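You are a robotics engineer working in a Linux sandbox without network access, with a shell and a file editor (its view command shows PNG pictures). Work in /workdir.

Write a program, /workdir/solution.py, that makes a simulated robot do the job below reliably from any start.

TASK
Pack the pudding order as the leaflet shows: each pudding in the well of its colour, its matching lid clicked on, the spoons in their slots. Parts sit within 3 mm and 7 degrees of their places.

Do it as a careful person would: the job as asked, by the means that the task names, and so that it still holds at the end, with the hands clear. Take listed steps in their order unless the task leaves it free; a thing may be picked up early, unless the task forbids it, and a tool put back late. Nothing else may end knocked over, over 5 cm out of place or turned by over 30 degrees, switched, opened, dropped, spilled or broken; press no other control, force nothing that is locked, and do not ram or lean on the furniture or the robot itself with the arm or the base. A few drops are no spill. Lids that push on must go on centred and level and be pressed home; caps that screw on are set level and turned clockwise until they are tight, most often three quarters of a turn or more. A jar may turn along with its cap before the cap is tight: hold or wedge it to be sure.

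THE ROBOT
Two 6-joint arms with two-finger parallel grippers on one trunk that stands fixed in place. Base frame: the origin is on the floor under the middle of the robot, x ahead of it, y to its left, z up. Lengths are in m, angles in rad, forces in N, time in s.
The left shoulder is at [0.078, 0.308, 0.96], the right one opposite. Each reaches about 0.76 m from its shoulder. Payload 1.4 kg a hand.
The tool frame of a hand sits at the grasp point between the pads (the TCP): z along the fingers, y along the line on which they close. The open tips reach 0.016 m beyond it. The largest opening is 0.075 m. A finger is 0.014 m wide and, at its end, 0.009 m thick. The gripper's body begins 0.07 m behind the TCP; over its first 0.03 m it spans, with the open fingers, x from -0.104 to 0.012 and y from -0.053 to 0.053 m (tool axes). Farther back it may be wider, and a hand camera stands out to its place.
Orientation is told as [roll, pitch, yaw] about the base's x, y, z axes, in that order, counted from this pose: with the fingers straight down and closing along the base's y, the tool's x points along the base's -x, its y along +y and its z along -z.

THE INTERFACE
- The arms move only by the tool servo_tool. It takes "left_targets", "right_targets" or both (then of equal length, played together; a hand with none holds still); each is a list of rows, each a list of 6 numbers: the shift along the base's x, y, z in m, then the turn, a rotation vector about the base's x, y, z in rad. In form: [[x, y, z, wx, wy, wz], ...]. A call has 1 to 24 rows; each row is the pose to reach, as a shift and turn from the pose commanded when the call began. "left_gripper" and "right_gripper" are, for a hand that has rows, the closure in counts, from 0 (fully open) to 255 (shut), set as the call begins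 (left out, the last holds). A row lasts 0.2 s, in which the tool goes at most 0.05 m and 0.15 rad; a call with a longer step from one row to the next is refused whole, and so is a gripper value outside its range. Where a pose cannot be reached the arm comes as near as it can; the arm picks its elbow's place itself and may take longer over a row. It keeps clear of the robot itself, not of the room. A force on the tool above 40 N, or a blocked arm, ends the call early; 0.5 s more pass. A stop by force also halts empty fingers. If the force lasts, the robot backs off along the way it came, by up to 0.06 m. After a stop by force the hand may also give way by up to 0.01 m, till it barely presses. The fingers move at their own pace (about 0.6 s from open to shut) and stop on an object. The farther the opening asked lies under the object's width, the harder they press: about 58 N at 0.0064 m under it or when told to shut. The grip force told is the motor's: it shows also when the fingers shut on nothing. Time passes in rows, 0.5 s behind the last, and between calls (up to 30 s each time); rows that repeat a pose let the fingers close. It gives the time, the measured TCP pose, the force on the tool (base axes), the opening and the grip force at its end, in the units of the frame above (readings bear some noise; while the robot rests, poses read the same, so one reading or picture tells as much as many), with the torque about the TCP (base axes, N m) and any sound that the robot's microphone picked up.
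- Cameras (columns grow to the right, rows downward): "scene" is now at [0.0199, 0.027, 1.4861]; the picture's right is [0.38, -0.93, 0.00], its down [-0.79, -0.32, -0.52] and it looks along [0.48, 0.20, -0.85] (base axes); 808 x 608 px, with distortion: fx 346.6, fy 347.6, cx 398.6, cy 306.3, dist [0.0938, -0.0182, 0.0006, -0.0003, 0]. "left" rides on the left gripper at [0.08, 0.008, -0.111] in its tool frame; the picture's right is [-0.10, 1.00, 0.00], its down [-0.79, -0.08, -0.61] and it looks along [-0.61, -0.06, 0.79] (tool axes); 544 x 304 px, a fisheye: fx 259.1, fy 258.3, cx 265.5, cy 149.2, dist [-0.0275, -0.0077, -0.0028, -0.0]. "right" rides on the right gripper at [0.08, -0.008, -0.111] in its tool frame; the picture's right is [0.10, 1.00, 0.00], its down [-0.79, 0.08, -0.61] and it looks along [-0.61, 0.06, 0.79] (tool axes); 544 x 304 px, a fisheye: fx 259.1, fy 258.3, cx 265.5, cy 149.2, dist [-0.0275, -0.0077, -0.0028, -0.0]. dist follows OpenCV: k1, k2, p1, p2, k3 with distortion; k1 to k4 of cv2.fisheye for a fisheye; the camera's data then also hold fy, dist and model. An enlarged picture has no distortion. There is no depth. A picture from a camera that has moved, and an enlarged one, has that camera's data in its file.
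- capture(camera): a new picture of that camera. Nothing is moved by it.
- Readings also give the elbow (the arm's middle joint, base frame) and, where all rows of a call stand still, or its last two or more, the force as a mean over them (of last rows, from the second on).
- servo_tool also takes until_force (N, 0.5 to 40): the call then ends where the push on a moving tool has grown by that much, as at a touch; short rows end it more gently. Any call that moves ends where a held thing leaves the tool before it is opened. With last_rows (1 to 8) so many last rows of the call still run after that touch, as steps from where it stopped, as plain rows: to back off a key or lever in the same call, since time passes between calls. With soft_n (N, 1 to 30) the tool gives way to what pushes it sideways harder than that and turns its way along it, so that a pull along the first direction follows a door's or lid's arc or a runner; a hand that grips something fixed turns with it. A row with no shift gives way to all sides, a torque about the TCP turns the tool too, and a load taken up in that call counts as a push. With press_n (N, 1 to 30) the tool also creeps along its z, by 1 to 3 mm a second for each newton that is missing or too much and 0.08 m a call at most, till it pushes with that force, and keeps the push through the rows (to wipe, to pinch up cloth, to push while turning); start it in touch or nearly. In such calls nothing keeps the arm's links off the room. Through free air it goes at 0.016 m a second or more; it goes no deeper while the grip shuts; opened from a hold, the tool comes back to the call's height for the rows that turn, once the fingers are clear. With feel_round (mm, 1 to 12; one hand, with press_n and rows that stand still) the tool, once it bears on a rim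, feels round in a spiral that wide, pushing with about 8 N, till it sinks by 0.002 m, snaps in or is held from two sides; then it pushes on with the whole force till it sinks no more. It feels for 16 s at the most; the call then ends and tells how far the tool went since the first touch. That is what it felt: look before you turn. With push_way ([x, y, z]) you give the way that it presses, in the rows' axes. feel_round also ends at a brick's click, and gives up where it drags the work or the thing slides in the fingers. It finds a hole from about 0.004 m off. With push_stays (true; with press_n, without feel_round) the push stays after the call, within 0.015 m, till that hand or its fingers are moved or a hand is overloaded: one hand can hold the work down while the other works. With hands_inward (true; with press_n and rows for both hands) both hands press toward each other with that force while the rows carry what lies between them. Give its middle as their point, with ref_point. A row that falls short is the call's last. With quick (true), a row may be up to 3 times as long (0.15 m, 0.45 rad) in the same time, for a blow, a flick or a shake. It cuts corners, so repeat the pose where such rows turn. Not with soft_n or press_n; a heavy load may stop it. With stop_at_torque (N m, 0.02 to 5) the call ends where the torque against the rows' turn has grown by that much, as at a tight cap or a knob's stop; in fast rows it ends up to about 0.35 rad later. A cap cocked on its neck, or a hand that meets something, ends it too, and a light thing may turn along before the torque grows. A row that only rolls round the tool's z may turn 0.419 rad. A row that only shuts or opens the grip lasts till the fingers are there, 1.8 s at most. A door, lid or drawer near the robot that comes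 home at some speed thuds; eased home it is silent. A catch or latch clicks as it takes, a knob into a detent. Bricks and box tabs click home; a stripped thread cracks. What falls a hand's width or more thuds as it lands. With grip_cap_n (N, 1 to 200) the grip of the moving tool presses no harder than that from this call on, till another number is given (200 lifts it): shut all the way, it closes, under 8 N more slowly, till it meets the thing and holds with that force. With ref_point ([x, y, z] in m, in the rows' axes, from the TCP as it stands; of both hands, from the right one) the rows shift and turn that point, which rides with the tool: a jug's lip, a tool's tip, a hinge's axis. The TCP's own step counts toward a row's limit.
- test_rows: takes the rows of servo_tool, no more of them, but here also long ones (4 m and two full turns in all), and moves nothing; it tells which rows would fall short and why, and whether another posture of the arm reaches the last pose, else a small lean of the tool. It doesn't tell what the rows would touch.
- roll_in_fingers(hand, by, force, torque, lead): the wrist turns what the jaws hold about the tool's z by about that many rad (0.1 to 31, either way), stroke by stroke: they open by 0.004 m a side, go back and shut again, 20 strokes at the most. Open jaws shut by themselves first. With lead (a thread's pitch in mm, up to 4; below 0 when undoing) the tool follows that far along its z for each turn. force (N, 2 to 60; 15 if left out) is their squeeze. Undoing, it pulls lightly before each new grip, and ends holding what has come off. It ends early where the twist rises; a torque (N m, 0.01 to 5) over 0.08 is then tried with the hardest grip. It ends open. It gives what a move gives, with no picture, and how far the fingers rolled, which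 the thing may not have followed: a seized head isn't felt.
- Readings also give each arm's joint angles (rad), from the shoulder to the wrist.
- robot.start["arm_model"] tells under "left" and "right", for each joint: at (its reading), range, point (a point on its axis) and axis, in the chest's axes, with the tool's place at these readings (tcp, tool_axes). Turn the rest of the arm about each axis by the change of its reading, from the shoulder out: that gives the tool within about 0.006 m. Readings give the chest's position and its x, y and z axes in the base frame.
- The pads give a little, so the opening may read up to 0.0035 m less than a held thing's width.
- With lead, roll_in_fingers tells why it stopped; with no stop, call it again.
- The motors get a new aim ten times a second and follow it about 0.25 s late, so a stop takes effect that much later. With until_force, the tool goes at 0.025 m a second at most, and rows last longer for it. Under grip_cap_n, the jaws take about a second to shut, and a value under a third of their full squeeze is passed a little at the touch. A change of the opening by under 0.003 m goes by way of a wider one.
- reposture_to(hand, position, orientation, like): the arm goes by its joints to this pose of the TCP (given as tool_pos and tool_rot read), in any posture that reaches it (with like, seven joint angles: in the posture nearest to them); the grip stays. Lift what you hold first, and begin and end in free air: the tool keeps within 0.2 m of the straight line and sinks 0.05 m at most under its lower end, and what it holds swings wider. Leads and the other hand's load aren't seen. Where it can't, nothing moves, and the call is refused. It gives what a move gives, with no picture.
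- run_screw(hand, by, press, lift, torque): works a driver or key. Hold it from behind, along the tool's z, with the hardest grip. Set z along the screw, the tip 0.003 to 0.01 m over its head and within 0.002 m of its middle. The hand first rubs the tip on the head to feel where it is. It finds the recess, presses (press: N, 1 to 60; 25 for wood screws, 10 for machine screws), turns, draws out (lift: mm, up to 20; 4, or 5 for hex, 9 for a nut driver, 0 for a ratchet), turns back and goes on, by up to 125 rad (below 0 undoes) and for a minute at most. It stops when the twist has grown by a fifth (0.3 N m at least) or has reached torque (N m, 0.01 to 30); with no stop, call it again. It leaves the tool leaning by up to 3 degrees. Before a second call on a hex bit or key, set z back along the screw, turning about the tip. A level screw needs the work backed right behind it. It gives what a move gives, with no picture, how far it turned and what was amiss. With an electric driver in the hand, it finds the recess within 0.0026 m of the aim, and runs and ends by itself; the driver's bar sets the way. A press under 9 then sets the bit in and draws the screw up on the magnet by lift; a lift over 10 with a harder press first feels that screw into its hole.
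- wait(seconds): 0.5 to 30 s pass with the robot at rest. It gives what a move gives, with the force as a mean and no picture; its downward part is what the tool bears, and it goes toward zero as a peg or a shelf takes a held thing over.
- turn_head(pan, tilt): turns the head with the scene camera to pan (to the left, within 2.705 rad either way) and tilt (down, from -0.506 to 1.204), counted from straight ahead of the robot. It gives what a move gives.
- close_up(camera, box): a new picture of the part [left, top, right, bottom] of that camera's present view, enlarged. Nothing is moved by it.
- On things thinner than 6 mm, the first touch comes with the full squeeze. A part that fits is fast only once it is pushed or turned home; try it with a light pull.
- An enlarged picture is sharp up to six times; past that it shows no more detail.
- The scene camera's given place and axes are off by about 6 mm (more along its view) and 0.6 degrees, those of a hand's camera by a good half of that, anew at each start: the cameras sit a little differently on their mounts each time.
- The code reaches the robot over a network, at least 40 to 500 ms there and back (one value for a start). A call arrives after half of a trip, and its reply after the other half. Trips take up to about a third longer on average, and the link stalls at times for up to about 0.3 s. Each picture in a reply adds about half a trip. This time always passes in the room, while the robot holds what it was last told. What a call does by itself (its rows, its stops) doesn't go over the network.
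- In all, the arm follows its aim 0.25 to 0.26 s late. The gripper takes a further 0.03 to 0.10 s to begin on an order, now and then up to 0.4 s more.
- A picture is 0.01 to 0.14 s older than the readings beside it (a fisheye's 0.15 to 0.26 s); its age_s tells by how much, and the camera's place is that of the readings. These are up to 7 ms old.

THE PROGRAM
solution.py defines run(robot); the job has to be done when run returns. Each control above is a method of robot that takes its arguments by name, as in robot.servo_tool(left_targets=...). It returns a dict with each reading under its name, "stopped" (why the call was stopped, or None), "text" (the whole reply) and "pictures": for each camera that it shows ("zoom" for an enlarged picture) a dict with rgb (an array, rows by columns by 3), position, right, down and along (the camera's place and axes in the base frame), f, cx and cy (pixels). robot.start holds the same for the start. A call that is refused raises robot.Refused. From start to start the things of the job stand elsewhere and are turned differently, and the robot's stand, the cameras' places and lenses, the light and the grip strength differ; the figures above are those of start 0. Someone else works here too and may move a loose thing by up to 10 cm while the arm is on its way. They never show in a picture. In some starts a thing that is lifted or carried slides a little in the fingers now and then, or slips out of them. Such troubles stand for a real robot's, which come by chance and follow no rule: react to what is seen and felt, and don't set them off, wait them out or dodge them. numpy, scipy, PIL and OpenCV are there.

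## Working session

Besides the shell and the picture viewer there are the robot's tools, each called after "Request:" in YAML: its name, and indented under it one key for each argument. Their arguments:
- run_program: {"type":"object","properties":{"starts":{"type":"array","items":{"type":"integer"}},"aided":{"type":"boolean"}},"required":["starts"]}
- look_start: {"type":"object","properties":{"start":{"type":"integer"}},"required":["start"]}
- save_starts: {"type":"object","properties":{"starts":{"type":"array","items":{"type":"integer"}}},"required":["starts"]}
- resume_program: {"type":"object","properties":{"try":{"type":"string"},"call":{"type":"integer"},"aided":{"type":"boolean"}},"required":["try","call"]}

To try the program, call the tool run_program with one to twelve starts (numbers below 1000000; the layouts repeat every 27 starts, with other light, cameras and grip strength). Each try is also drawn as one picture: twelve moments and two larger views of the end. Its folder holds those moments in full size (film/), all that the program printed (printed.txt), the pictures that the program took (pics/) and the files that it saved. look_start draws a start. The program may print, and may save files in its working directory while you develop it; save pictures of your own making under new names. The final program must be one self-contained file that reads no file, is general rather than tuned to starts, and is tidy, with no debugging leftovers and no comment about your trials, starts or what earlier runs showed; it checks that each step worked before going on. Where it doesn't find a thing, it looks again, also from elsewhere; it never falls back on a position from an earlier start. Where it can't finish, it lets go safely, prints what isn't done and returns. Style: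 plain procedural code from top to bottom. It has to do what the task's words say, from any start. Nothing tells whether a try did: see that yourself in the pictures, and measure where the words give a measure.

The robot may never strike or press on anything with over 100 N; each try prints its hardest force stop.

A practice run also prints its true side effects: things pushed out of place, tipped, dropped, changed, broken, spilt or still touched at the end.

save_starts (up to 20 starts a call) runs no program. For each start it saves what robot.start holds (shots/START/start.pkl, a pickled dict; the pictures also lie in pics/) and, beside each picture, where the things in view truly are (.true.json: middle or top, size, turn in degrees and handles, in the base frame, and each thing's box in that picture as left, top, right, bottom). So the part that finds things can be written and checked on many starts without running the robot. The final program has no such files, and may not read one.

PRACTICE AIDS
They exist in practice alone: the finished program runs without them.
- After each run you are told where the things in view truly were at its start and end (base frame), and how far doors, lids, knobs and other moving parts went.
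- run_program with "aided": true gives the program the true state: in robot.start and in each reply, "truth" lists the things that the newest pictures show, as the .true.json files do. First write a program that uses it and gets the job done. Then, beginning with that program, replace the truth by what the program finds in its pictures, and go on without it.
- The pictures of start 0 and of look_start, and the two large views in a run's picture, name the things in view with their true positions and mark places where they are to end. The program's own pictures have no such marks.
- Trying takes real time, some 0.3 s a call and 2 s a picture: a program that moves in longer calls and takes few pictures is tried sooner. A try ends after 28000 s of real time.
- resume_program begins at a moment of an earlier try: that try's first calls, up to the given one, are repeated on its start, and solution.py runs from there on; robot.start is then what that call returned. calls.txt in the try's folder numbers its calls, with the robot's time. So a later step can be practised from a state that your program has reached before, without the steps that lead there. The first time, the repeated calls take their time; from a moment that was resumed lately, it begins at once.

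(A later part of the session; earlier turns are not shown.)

View /workdir/tmp/a.png

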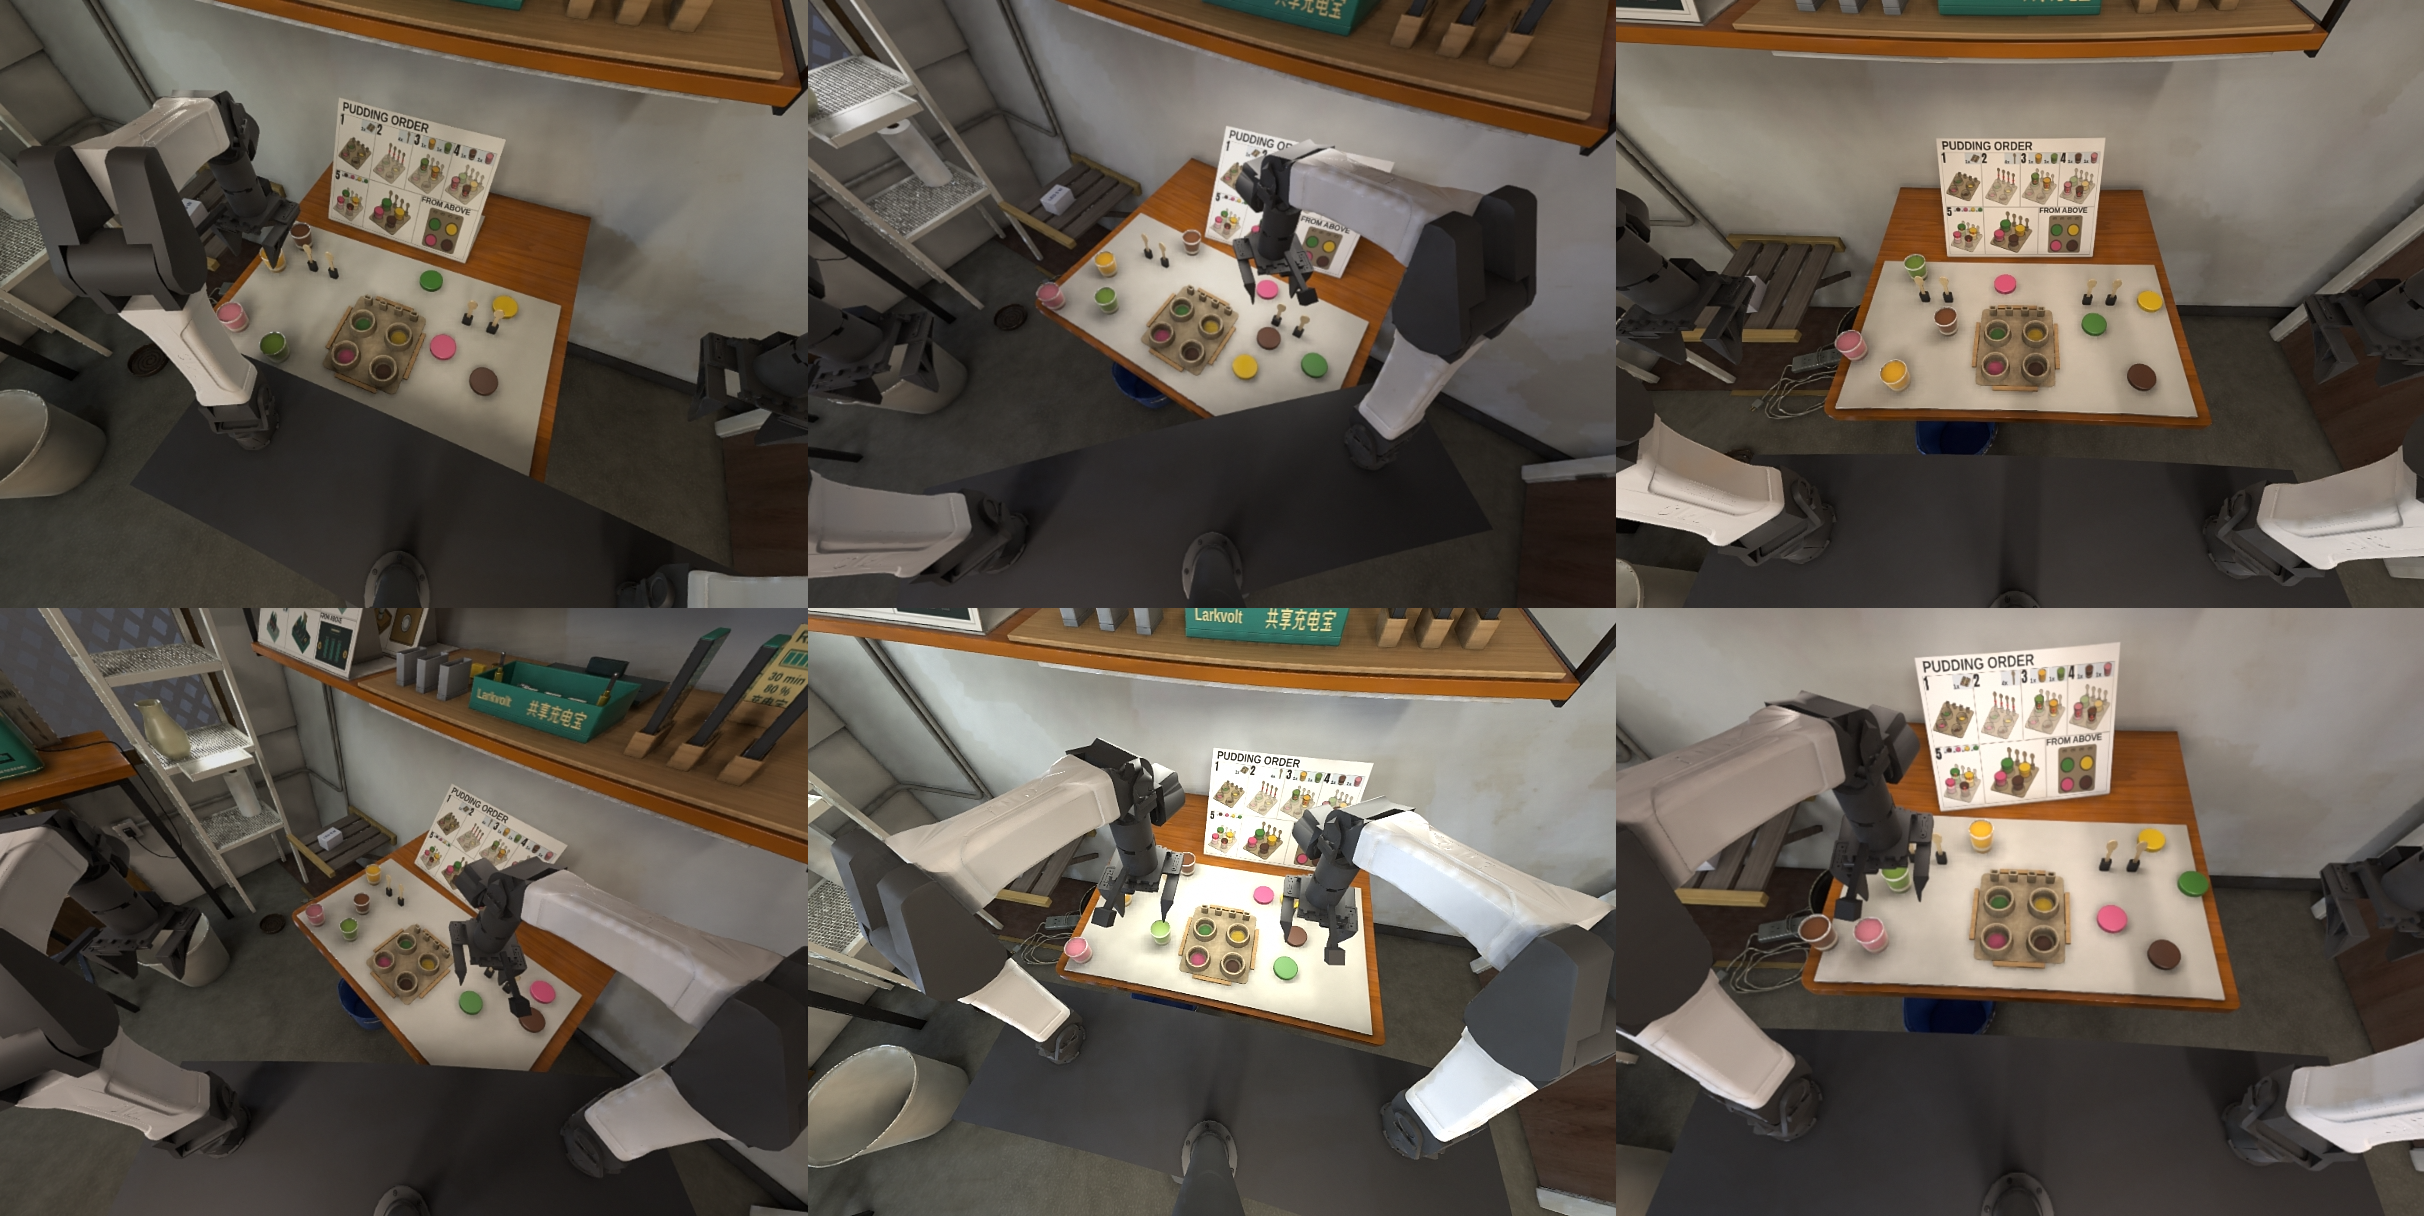

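```bash
cd /workdir; cat > solution.py <<'EOF'
import numpy as np
def run(robot):
    r=robot.close_up(camera="scene", box=[310,128,500,266])
    print(r['text']); print({k:v for k,v in r['pictures']['zoom'].items() if k!='rgb'}, r['pictures']['zoom']['rgb'].shape)
    robot.close_up(camera="scene", box=[325,295,460,396])
    robot.close_up(camera="scene", box=[270,240,400,340])
    robot.close_up(camera="scene", box=[440,260,570,360])
    robot.close_up(camera="scene", box=[210,310,340,410])
    robot.close_up(camera="scene", box=[350,295,430,355])
    print(robot.start.keys())
    print(robot.start.get('truth'))
EOF
```

```text
(no output)
```

Request:
run_program:
  starts: [2]
  aided: true

```text
start 2: the program ran to its end; ended at 4 s after 6 calls; force stops 0; side effects: none; picture: runs/003_start2/film.png
truly, at the start (base frame, m): matcha pudding middle [0.639, 0.281, 0.778], turned -78.0 degrees; mango pudding middle [0.332, 0.265, 0.778], turned 60.0 degrees; berry pudding middle [0.403, 0.379, 0.778], turned -49.0 degrees; cocoa pudding middle [0.472, 0.177, 0.778], turned -117.0 degrees; birch spoon middle [0.56, 0.25, 0.795], turned -90.0 degrees; birch spoon middle [0.56, 0.19, 0.795], turned -90.0 degrees; birch spoon middle [0.56, -0.17, 0.795], turned -90.0 degrees; birch spoon middle [0.56, -0.23, 0.795], turned -90.0 degrees; green pudding lid middle [0.49, -0.181, 0.755], turned 175.0 degrees; yellow pudding lid middle [0.563, -0.329, 0.755], turned -118.0 degrees; pink pudding lid middle [0.612, 0.044, 0.755], turned -163.0 degrees; brown pudding lid middle [0.355, -0.27, 0.755], turned -90.0 degrees
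truly, at the end (base frame, m): matcha pudding middle [0.639, 0.281, 0.778], turned -78.0 degrees; mango pudding middle [0.332, 0.265, 0.778], turned 60.0 degrees; berry pudding middle [0.403, 0.379, 0.778], turned -49.0 degrees; cocoa pudding middle [0.472, 0.177, 0.778], turned -117.0 degrees; birch spoon middle [0.56, 0.25, 0.795], turned -90.0 degrees; birch spoon middle [0.56, 0.19, 0.795], turned -90.0 degrees; birch spoon middle [0.56, -0.17, 0.795], turned -90.0 degrees; birch spoon middle [0.56, -0.23, 0.795], turned -90.0 degrees; green pudding lid middle [0.49, -0.181, 0.755], turned 175.0 degrees; yellow pudding lid middle [0.563, -0.329, 0.755], turned -118.0 degrees; pink pudding lid middle [0.612, 0.044, 0.755], turned -163.0 degrees; brown pudding lid middle [0.355, -0.27, 0.755], turned -90.0 degrees
4.29 times; it has an f, cx and cy of its own
{'position': array([0.0297, 0.0016, 1.4912]), 'right': array([ 0.021 , -0.9998,  0.    ]), 'down': array([-0.8165, -0.0171, -0.5771]), 'along': array([ 0.577 ,  0.0121, -0.8167]), 'f': 1467.2, 'cx': 376.9, 'cy': 762.9, 'age_s': 0.04} (609, 808, 3)
dict_keys(['stopped', 'text', 'time', 'left_tool_pos', 'left_tool_rot', 'left_wrist_force', 'left_wrist_torque', 'left_gripper_width', 'left_finger_force', 'left_joint angles', 'left_elbow', 'right_tool_pos', 'right_tool_rot', 'right_wrist_force', 'right_wrist_torque', 'right_gripper_width', 'right_finger_force', 'right_joint angles', 'right_elbow', 'chest position', 'chest axes', 'head pan, tilt', 'truth', 'pictures', 'arm_model'])
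[{'name': 'matcha pudding', 'centre': [0.639, 0.281, 0.778], 'size': [0.054, 0.054, 0.06], 'yaw': -78.0, 'tilt': 0, 'foot_top_z': [0.748, 0.808]}, {'name': 'mango pudding', 'centre': [0.332, 0.265, 0.778], 'size': [0.054, 0.054, 0.06], 'yaw': 60.0, 'tilt': 0, 'foot_top_z': [0.748, 0.808]}, {'name': 'berry pudding', 'centre': [0.403, 0.379, 0.778], 'size': [0.054, 0.054, 0.06], 'yaw': -49.0, 'tilt': 0, 'foot_top_z': [0.748, 0.808]}, {'name': 'cocoa pudding', 'centre': [0.472, 0.177, 0.778], 'size': [0.054, 0.054, 0.06], 'yaw': -117.0, 'tilt': 0, 'foot_top_z': [0.748, 0.808]}, {'name': 'birch spoon', 'centre': [0.56, 0.25, 0.795], 'size': [0.022, 0.003, 0.095], 'yaw': -90.0, 'tilt': 0, 'foot_top_z': [0.748, 0.843]}, {'name': 'birch spoon', 'centre': [0.56, 0.19, 0.795], 'size': [0.022, 0.003, 0.095], 'yaw': -90.0, 'tilt': 0, 'foot_top_z': [0.748, 0.843]}, {'name': 'birch spoon', 'centre': [0.56, -0.17, 0.795], 'size': [0.022, 0.003, 0.095], 'yaw': -90.0, 'tilt': 0, 'foot_top_z': [0.748, 0.843]}, {'name': 'birch spoon', 'centre': [0.56, -0.23, 0.795], 'size': [0.022, 0.003, 0.095], 'yaw': -90.0, 'tilt': 0, 'foot_top_z': [0.748, 0.843]}, {'name': 'green pudding lid', 'centre': [0.49, -0.181, 0.755], 'size': [0.06, 0.06, 0.014], 'yaw': 175.0, 'tilt': 0, 'foot_top_z': [0.748, 0.762]}, {'name': 'yellow pudding lid', 'centre': [0.563, -0.329, 0.755], 'size': [0.06, 0.06, 0.014], 'yaw': -118.0, 'tilt': 0, 'foot_top_z': [0.748, 0.762]}, {'name': 'pink pudding lid', 'centre': [0.612, 0.044, 0.755], 'size': [0.06, 0.06, 0.014], 'yaw': -163.0, 'tilt': 0, 'foot_top_z': [0.748, 0.762]}, {'name': 'brown pudding lid', 'centre': [0.355, -0.27, 0.755], 'size': [0.06, 0.06, 0.014], 'yaw': -90.0, 'tilt': 0, 'foot_top_z': [0.748, 0.762]}]
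```

```bash
cd /workdir; ls -R runs/003_start2; cat runs/003_start2/calls.txt; python3 -c "
from PIL import Image
import glob
fs=sorted(glob.glob('runs/003_start2/pics/*zoom*.png')); print(fs)
W=Image.new('RGB',(808*2,608*2))
for i,f in enumerate(fs[1:5]): W.paste(Image.open(f),((i%2)*808,(i//2)*608))
W.save('tmp/a.png')
Image.open(fs[0]).resize((1616,1218),Image.LANCZOS).save('tmp/b.png')
"
```

```text
runs/003_start2:
calls.txt
film
film.png
pics
printed.txt
solution.py

runs/003_start2/film:
00_0s.png
01_0s.png
02_0s.png
03_0s.png
04_0s.png
05_0s.png
06_4s.png
07_4s.png
08_4s.png
09_4s.png
10_4s.png
11_4s.png

runs/003_start2/pics:
000_left.json
000_left.png
000_right.json
000_right.png
000_scene.json
000_scene.png
001_zoom.json
001_zoom.png
002_zoom.json
002_zoom.png
003_zoom.json
003_zoom.png
004_zoom.json
004_zoom.png
005_zoom.json
005_zoom.png
006_zoom.json
006_zoom.png
1 0.3 s close_up
2 1.0 s close_up
3 1.7 s close_up
4 2.5 s close_up
5 3.2 s close_up
6 3.9 s close_up
['runs/003_start2/pics/001_zoom.png', 'runs/003_start2/pics/002_zoom.png', 'runs/003_start2/pics/003_zoom.png', 'runs/003_start2/pics/004_zoom.png', 'runs/003_start2/pics/005_zoom.png', 'runs/003_start2/pics/006_zoom.png']
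```

View /workdir/tmp/b.png

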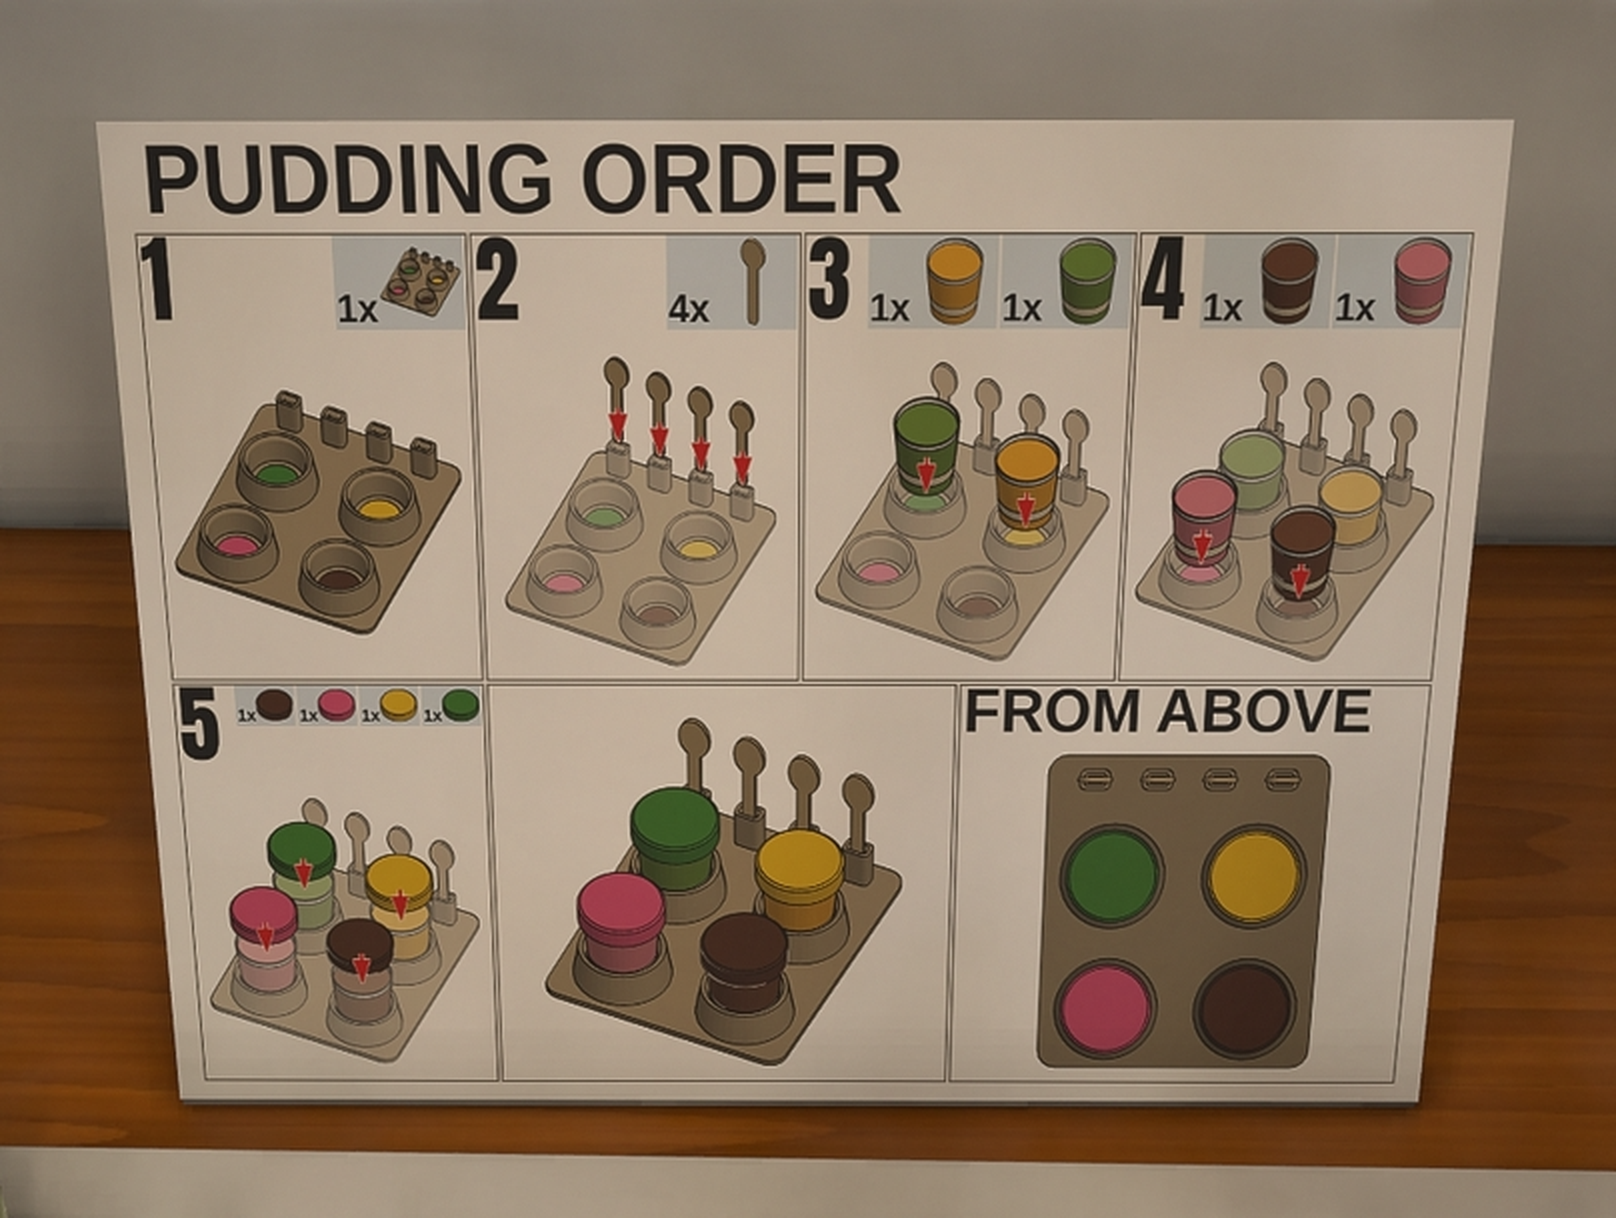

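View /workdir/tmp/a.png

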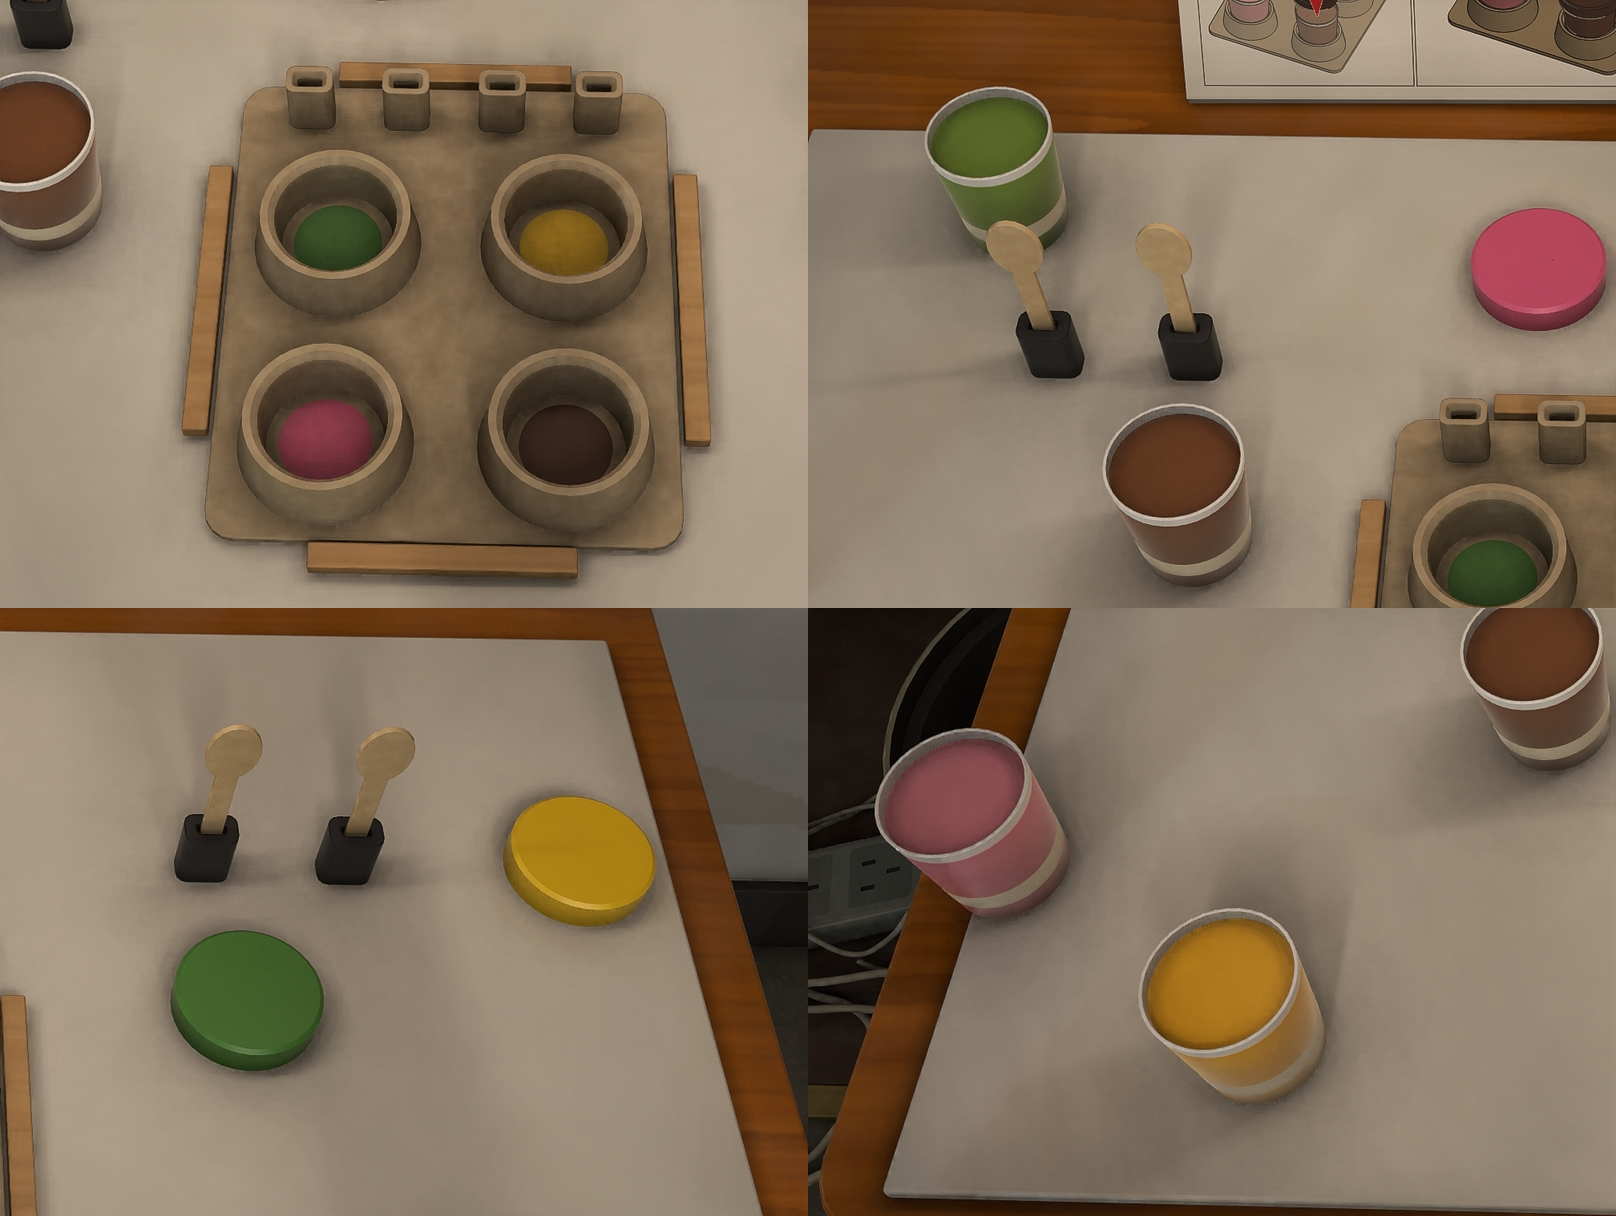

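View /workdir/runs/003_start2/film.png

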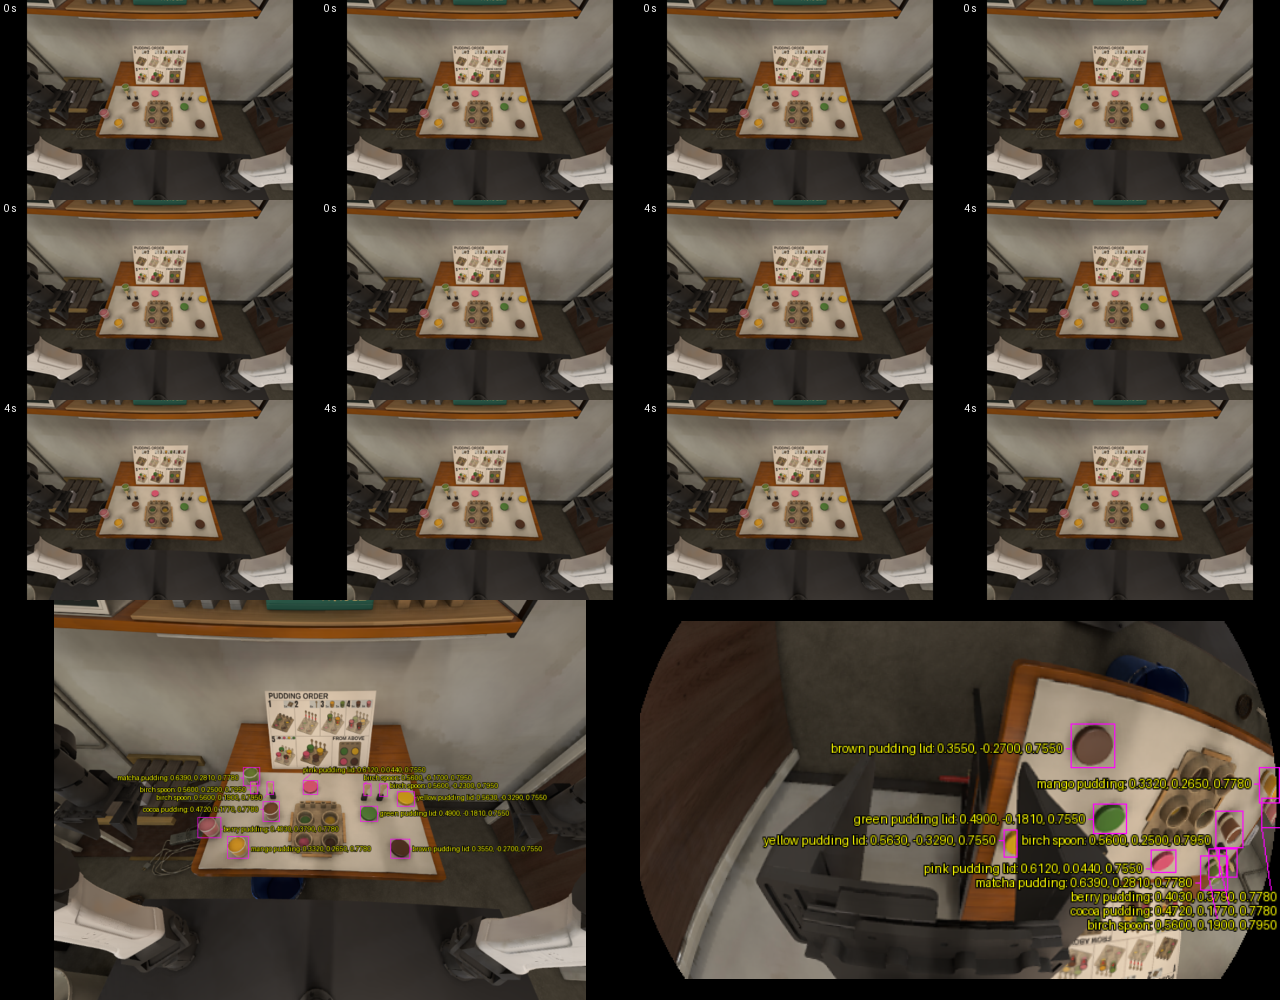

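```bash
cd /workdir; cat > kin.py <<'EOF'
import numpy as np
from scipy.spatial.transform import Rotation as Rot
DOWN=np.diag([-1.,1.,-1.])
def rotv(v): return Rot.from_rotvec(v).as_matrix()
def logv(R): return Rot.from_matrix(R).as_rotvec()
def rpy2R(r): return Rot.from_euler('xyz',r).as_matrix()@DOWN
def R2rpy(R): return Rot.from_matrix(R@DOWN.T).as_euler('xyz')
def fk(model,q,chest=np.array([0,0,0.96])):
    R=np.eye(3); t=np.zeros(3); pts=[]; axs=[]
    for i in range(7):
        a=np.array(model['axis'][i]); p=np.array(model['point'][i])
        if not a.any(): continue
        a=a/np.linalg.norm(a)
        pts.append(R@p+t+chest); axs.append(R@a)
        Q=rotv(a*(q[i]-model['at'][i]))
        t=t+R@(p-Q@p); R=R@Q
    return R@np.array(model['tcp'])+t+chest, R@np.array(model['tool_axes']).T, np.array(pts), np.array(axs)
EOF
cat > solution.py <<'EOF'
import numpy as np, time, pickle
from scipy.spatial.transform import Rotation as Rot
DOWN=np.diag([-1.,1.,-1.])
def rotv(v): return Rot.from_rotvec(v).as_matrix()
def logv(R): return Rot.from_matrix(R).as_rotvec()
def rpy2R(r): return Rot.from_euler('xyz',r).as_matrix()@DOWN
def run(robot):
    st={'r':robot.start}; log=[]
    def go(h,p,R,grip=None,step=0.03,**kw):
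        r=st['r']; p0=np.array(r[h+'_tool_pos']); R0=rpy2R(r[h+'_tool_rot'])
        d=np.array(p)-p0; w=logv(R@R0.T)
        n=int(max(1,np.ceil(np.linalg.norm(d)/step),np.ceil(np.linalg.norm(w)/0.12)))
        rows=[list(np.r_[d,w]*(i+1)/n) for i in range(n)]
        a={h+'_targets':rows}
        if grip is not None: a[h+'_gripper']=grip
        t=time.time()
        r=robot.servo_tool(**a,**kw); st['r']=r
        print('go',np.round(p,4),'got',r[h+'_tool_pos'],r[h+'_tool_rot'],r[h+'_wrist_force'],r['stopped'],list(r.get('pictures',{})),round(time.time()-t,2),r['time'])
        return r
    r=go('left',[0.36,0.2,0.93],rpy2R([0,0,-0.5]))
    print(r['text'])
    r=go('left',[0.44,0.05,0.86],rpy2R([0,0,-0.5]))
    t=time.time(); r=robot.capture(camera='left'); print(r['text'],r.keys(),time.time()-t)
    for box in ([0,0,544,304],[140,0,400,200],[200,40,330,140]):
        t=time.time(); r=robot.close_up(camera='left',box=box); print(r['text'],time.time()-t,{k:(v if k!='rgb' else v.shape) for k,v in r['pictures']['zoom'].items()})
    r=go('left',[0.44,0.05,0.86],rpy2R([0,0,-0.5]),grip=255)
    r=robot.wait(seconds=0.5); print(r['text'])
    robot.capture(camera='left')
    robot.close_up(camera='scene',box=[250,150,520,380])
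    r=robot.test_rows(left_targets=[[0.3,0,0,0,0,0]]); print(r)
    r=robot.turn_head(pan=0.3,tilt=0.9); print(r['text'],list(r['pictures']))
EOF
```

```text
(no output)
```

Request:
run_program:
  starts: [2]

```text
start 2: the program ran to its end; ended at 15 s after 12 calls; force stops 0; side effects: none; picture: runs/004_start2/film.png
truly, at the start (base frame, m): matcha pudding middle [0.639, 0.281, 0.778], turned -78.0 degrees; mango pudding middle [0.332, 0.265, 0.778], turned 60.0 degrees; berry pudding middle [0.403, 0.379, 0.778], turned -49.0 degrees; cocoa pudding middle [0.472, 0.177, 0.778], turned -117.0 degrees; birch spoon middle [0.56, 0.25, 0.795], turned -90.0 degrees; birch spoon middle [0.56, 0.19, 0.795], turned -90.0 degrees; birch spoon middle [0.56, -0.17, 0.795], turned -90.0 degrees; birch spoon middle [0.56, -0.23, 0.795], turned -90.0 degrees; green pudding lid middle [0.49, -0.181, 0.755], turned 175.0 degrees; yellow pudding lid middle [0.563, -0.329, 0.755], turned -118.0 degrees; pink pudding lid middle [0.612, 0.044, 0.755], turned -163.0 degrees; brown pudding lid middle [0.355, -0.27, 0.755], turned -90.0 degrees
truly, at the end (base frame, m): matcha pudding middle [0.639, 0.281, 0.778], turned -78.0 degrees; mango pudding middle [0.332, 0.265, 0.778], turned 60.0 degrees; berry pudding middle [0.403, 0.379, 0.778], turned -49.0 degrees; cocoa pudding middle [0.472, 0.177, 0.778], turned -117.0 degrees; birch spoon middle [0.56, 0.25, 0.795], turned -90.0 degrees; birch spoon middle [0.56, 0.19, 0.795], turned -90.0 degrees; birch spoon middle [0.56, -0.17, 0.795], turned -90.0 degrees; birch spoon middle [0.56, -0.23, 0.795], turned -90.0 degrees; green pudding lid middle [0.49, -0.181, 0.755], turned 175.0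 degrees; yellow pudding lid middle [0.563, -0.329, 0.755], turned -118.0 degrees; pink pudding lid middle [0.612, 0.044, 0.755], turned -163.0 degrees; brown pudding lid middle [0.355, -0.27, 0.755], turned -90.0 degrees; pulp carrier middle [0.43, 0.01, 0.764], turned -90.0 degrees; pudding board middle [0.485, 0.01, 0.758], turned -90.0 degrees; pudding order leaflet middle [0.819, 0.008, 0.873], turned -89.0 degrees
51]), 'f': 418.2, 'cx': 259.8, 'cy': 383.4, 'age_s': 0.256, 'rgb': (544, 544, 3)}
3.81 times; it has an f, cx and cy of its own 1.8522231578826904 {'position': array([0.3762, 0.0955, 0.9704]), 'right': array([ 0.5654,  0.8248, -0.0061]), 'down': array([ 0.6497, -0.4407,  0.6193]), 'along': array([ 0.5082, -0.3541, -0.7851]), 'f': 986.7, 'cx': 274.2, 'cy': 518.7, 'age_s': 0.25, 'rgb': (544, 544, 3)}
go [0.44 0.05 0.86] got [0.4397, 0.0505, 0.859] [0.005, 0.007, -0.497] [-1.2, 0.7, 0.5] None [] 1.35 9.9
time: 11.5
left_tool_pos: [0.4397, 0.0505, 0.859]
left_tool_rot: [0.005, 0.007, -0.497]
left_wrist_force: [-0.8, 1.3, 0.2]
left_mean force: [-1.07, 0.8, -0.09]
left_wrist_torque: [0.01, 0.0, -0.01]
left_gripper_width: 0.0001
left_finger_force: 38.3
left_joint angles: [0.576, 1.04, 0.0, 0.749, 1.36, 1.576, 0.079]
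left_elbow: [0.2678, 0.1649, 1.0924]
right_tool_pos: [0.2611, -0.4666, 0.9962]
right_tool_rot: [-0.014, -0.002, -0.003]
right_wrist_force: [-0.2, 0.1, -0.6]
right_mean force: [0.08, 0.18, -0.05]
right_wrist_torque: [-0.02, 0.0, 0.03]
right_gripper_width: 0.0748
right_finger_force: 0.0
right_joint angles: [-0.592, 0.086, 0.0, 1.672, 1.375, 1.581, -0.588]
right_elbow: [0.0946, -0.323, 1.2221]
chest position: [0.0001, 0.0, 0.9603]
chest axes: [[1.0, 0.0, 0.0], [0.0, 1.0, 0.0], [0.0, 0.0, 1.0]]
head pan, tilt: [0.021, 0.956]
{'stopped': None, 'text': 'left hand would fall short: row 1 (row 1: joint 4 at its end (1 is at the shoulder); short by 0.278 m and 0.0 rad; no clear posture reaches the last pose from here)', 'left hand would fall short': 'row 1 (row 1: joint 4 at its end (1 is at the shoulder); short by 0.278 m and 0.0 rad; no clear posture reaches the last pose from here)', 'pictures': {}}
time: 15.2
left_tool_pos: [0.4397, 0.0503, 0.859]
left_tool_rot: [0.005, 0.007, -0.497]
left_wrist_force: [-0.9, 0.7, 0.8]
left_wrist_torque: [-0.05, -0.01, -0.01]
left_gripper_width: 0.0001
left_finger_force: 38.4
left_joint angles: [0.576, 1.04, 0.0, 0.749, 1.36, 1.576, 0.079]
left_elbow: [0.2678, 0.1649, 1.0924]
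right_tool_pos: [0.2611, -0.4666, 0.9962]
right_tool_rot: [-0.014, -0.002, -0.003]
right_wrist_force: [-0.1, -0.2, -0.4]
right_wrist_torque: [0.02, 0.03, -0.03]
right_gripper_width: 0.0748
right_finger_force: 0.1
right_joint angles: [-0.592, 0.086, 0.0, 1.672, 1.375, 1.581, -0.588]
right_elbow: [0.0946, -0.323, 1.2221]
chest position: [0.0001, 0.0, 0.9603]
chest axes: [[1.0, 0.0, 0.0], [0.0, 1.0, 0.0], [0.0, 0.0, 1.0]]
head pan, tilt: [0.3, 0.902] []
```

```bash
cd /workdir; grep -E "^go|times|^\[|dict_keys" runs/004_start2/printed.txt | cut -c1-420; cat runs/004_start2/calls.txt; ls runs/004_start2/pics; python3 -c "
from PIL import Image
import glob
fs=sorted(glob.glob('runs/004_start2/pics/00[1-9]*.png')); print(fs)
W=Image.new('RGB',(544*3,544+608))
ims=[Image.open(f) for f in fs]
W.paste(ims[1],(0,0));W.paste(ims[2],(544,0));W.paste(ims[3],(1088,0));W.paste(ims[0],(0,544));W.paste(ims[4],(0,848));W.paste(ims[5],(544,544))
W.save('tmp/a.png')
"
```

```text
go [0.36 0.2  0.93] got [0.3589, 0.2009, 0.9311] [-0.002, 0.002, -0.501] [-1.3, 0.3, 0.4] None [] 2.3 2.8
go [0.44 0.05 0.86] got [0.4427, 0.0492, 0.8601] [-0.007, -0.005, -0.503] [-4.1, 3.5, -1.0] None [] 1.94 5.3
taken dict_keys(['stopped', 'text', 'taken', 'pictures']) 2.5924131870269775
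0.49 times; it has an f, cx and cy of its own 2.115626811981201 {'position': array([0.3762, 0.0955, 0.9704]), 'right': array([ 0.5653,  0.8249, -0.0061]), 'down': array([ 0.6498, -0.4407,  0.6193]), 'along': array([ 0.5081, -0.354 , -0.7851]), 'f': 126.9, 'cx': 271.8, 'cy': 271.8, 'age_s': 0.236, 'rgb': (544, 544, 3)}
1.61 times; it has an f, cx and cy of its own 2.0358173847198486 {'position': array([0.3762, 0.0955, 0.9704]), 'right': array([ 0.5653,  0.8249, -0.0061]), 'down': array([ 0.6498, -0.4407,  0.6193]), 'along': array([ 0.5082, -0.3541, -0.7851]), 'f': 418.2, 'cx': 259.8, 'cy': 383.4, 'age_s': 0.256, 'rgb': (544, 544, 3)}
3.81 times; it has an f, cx and cy of its own 1.8522231578826904 {'position': array([0.3762, 0.0955, 0.9704]), 'right': array([ 0.5654,  0.8248, -0.0061]), 'down': array([ 0.6497, -0.4407,  0.6193]), 'along': array([ 0.5082, -0.3541, -0.7851]), 'f': 986.7, 'cx': 274.2, 'cy': 518.7, 'age_s': 0.25, 'rgb': (544, 544, 3)}
go [0.44 0.05 0.86] got [0.4397, 0.0505, 0.859] [0.005, 0.007, -0.497] [-1.2, 0.7, 0.5] None [] 1.35 9.9
1 2.8 s servo_tool
2 5.3 s servo_tool
3 5.8 s capture
4 6.5 s close_up
5 7.3 s close_up
6 8.0 s close_up
7 9.9 s servo_tool
8 11.5 s wait
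9 12.0 s capture
10 12.7 s close_up
11 13.5 s test_rows
12 15.2 s turn_head
000_left.json
000_left.png
000_right.json
000_right.png
000_scene.json
000_scene.png
004_left.json
004_left.png
005_zoom.json
005_zoom.png
006_zoom.json
006_zoom.png
007_zoom.json
007_zoom.png
011_left.json
011_left.png
012_zoom.json
012_zoom.png
['runs/004_start2/pics/004_left.png', 'runs/004_start2/pics/005_zoom.png', 'runs/004_start2/pics/006_zoom.png', 'runs/004_start2/pics/007_zoom.png']Traceback (most recent call last):
  File "<string>", line 7, in <module>
    W.paste(ims[1],(0,0));W.paste(ims[2],(544,0));W.paste(ims[3],(1088,0));W.paste(ims[0],(0,544));W.paste(ims[4],(0,848));W.paste(ims[5],(544,544))
                                                                                                           ~~~^^^
IndexError: list index out of range
```

View /workdir/tmp/a.png

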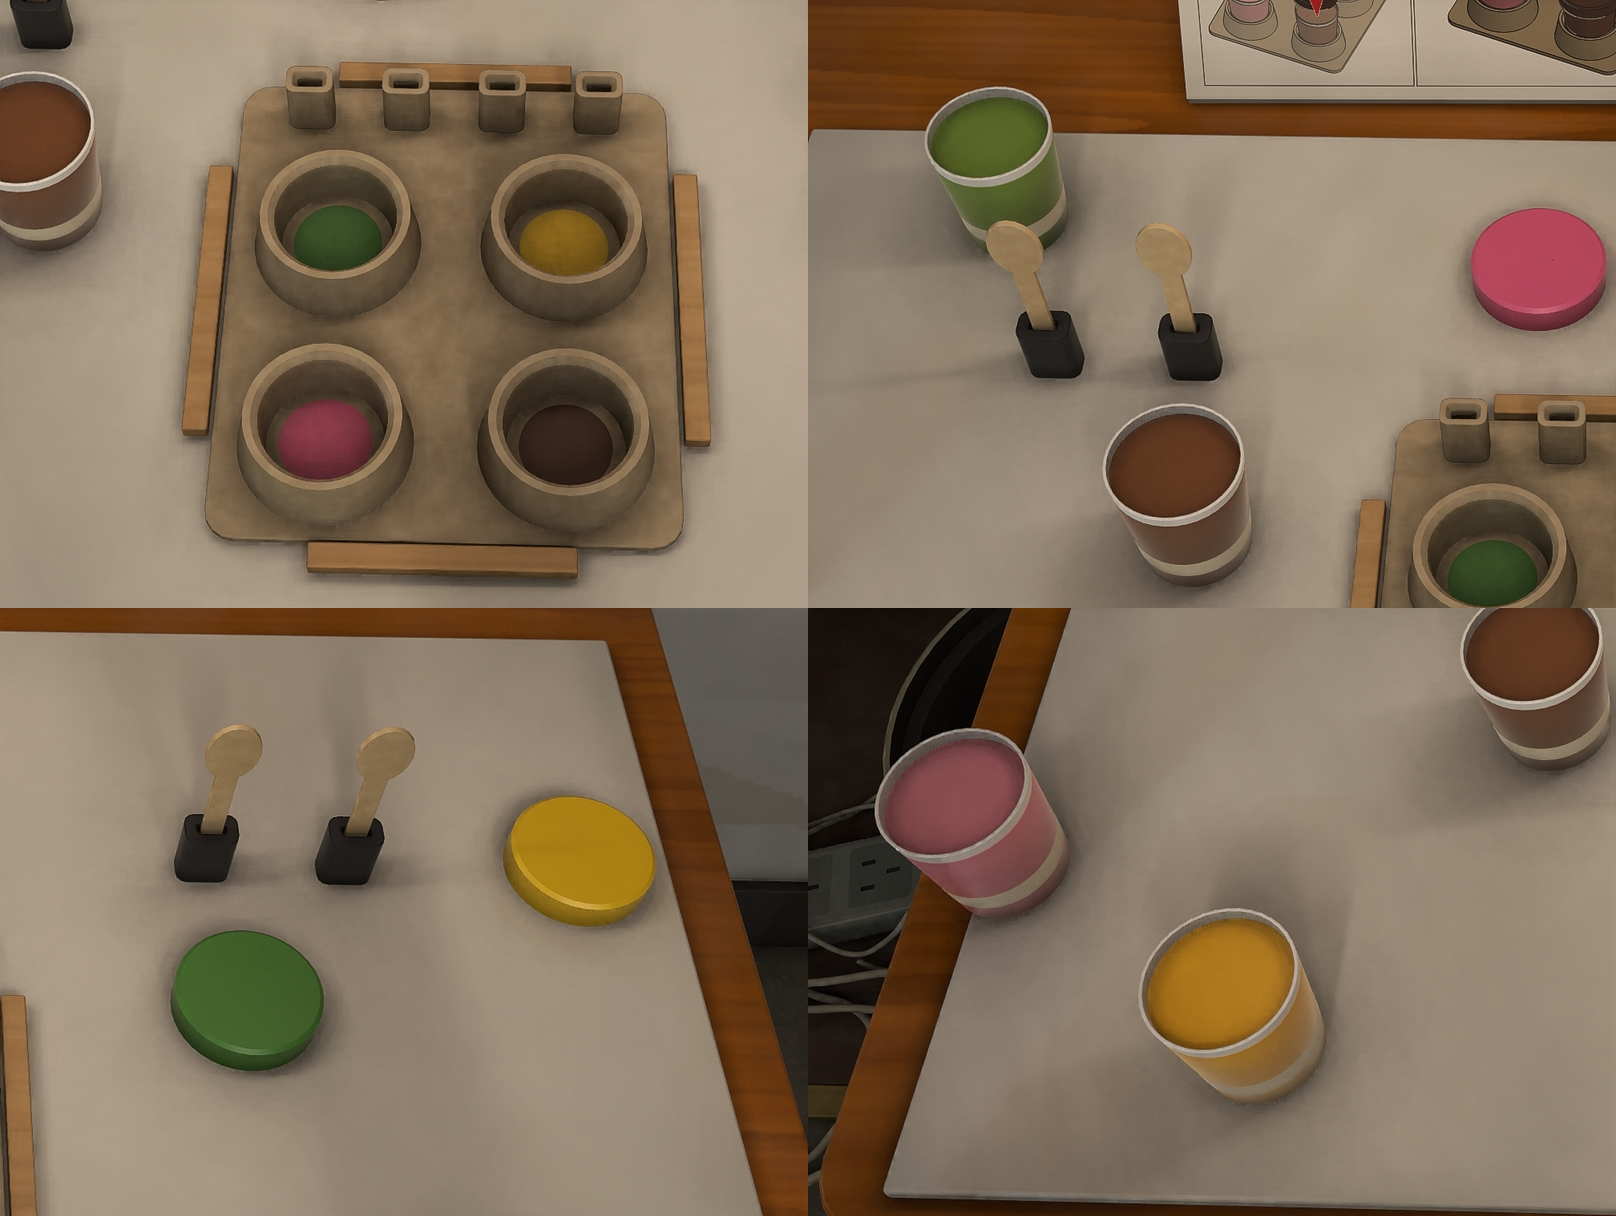

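```bash
cd /workdir; cat > mont.py <<'EOF'
#!/usr/bin/env python3
"""mont.py out cols height files... """
import sys
from PIL import Image, ImageDraw
def mont(out,ims,cols,h,names=None):
    ims=[Image.open(i).convert('RGB') if isinstance(i,str) else Image.fromarray(i) for i in ims]
    ims=[i.resize((int(i.width*h/i.height),h),Image.LANCZOS) if i.height!=h else i for i in ims]
    rows=[ims[i:i+cols] for i in range(0,len(ims),cols)]
    W=Image.new('RGB',(max(sum(i.width for i in r) for r in rows),h*len(rows)))
    k=0
    for j,r in enumerate(rows):
        x=0
        for i in r:
            W.paste(i,(x,j*h))
            if names: ImageDraw.Draw(W).text((x+3,j*h+3),str(names[k]),fill=(0,255,255))
            x+=i.width;k+=1
    W.save(out)
if __name__=='__main__':
    f=sys.argv[4:]
    mont(sys.argv[1],f,int(sys.argv[2]),int(sys.argv[3]),[x.split('/')[-1][:-4] for x in f])
EOF
P=runs/004_start2/pics; python3 mont.py tmp/a.png 2 456 $P/004_left.png $P/011_left.png $P/012_zoom.png $P/006_zoom.png
```

```text
(no output)
```

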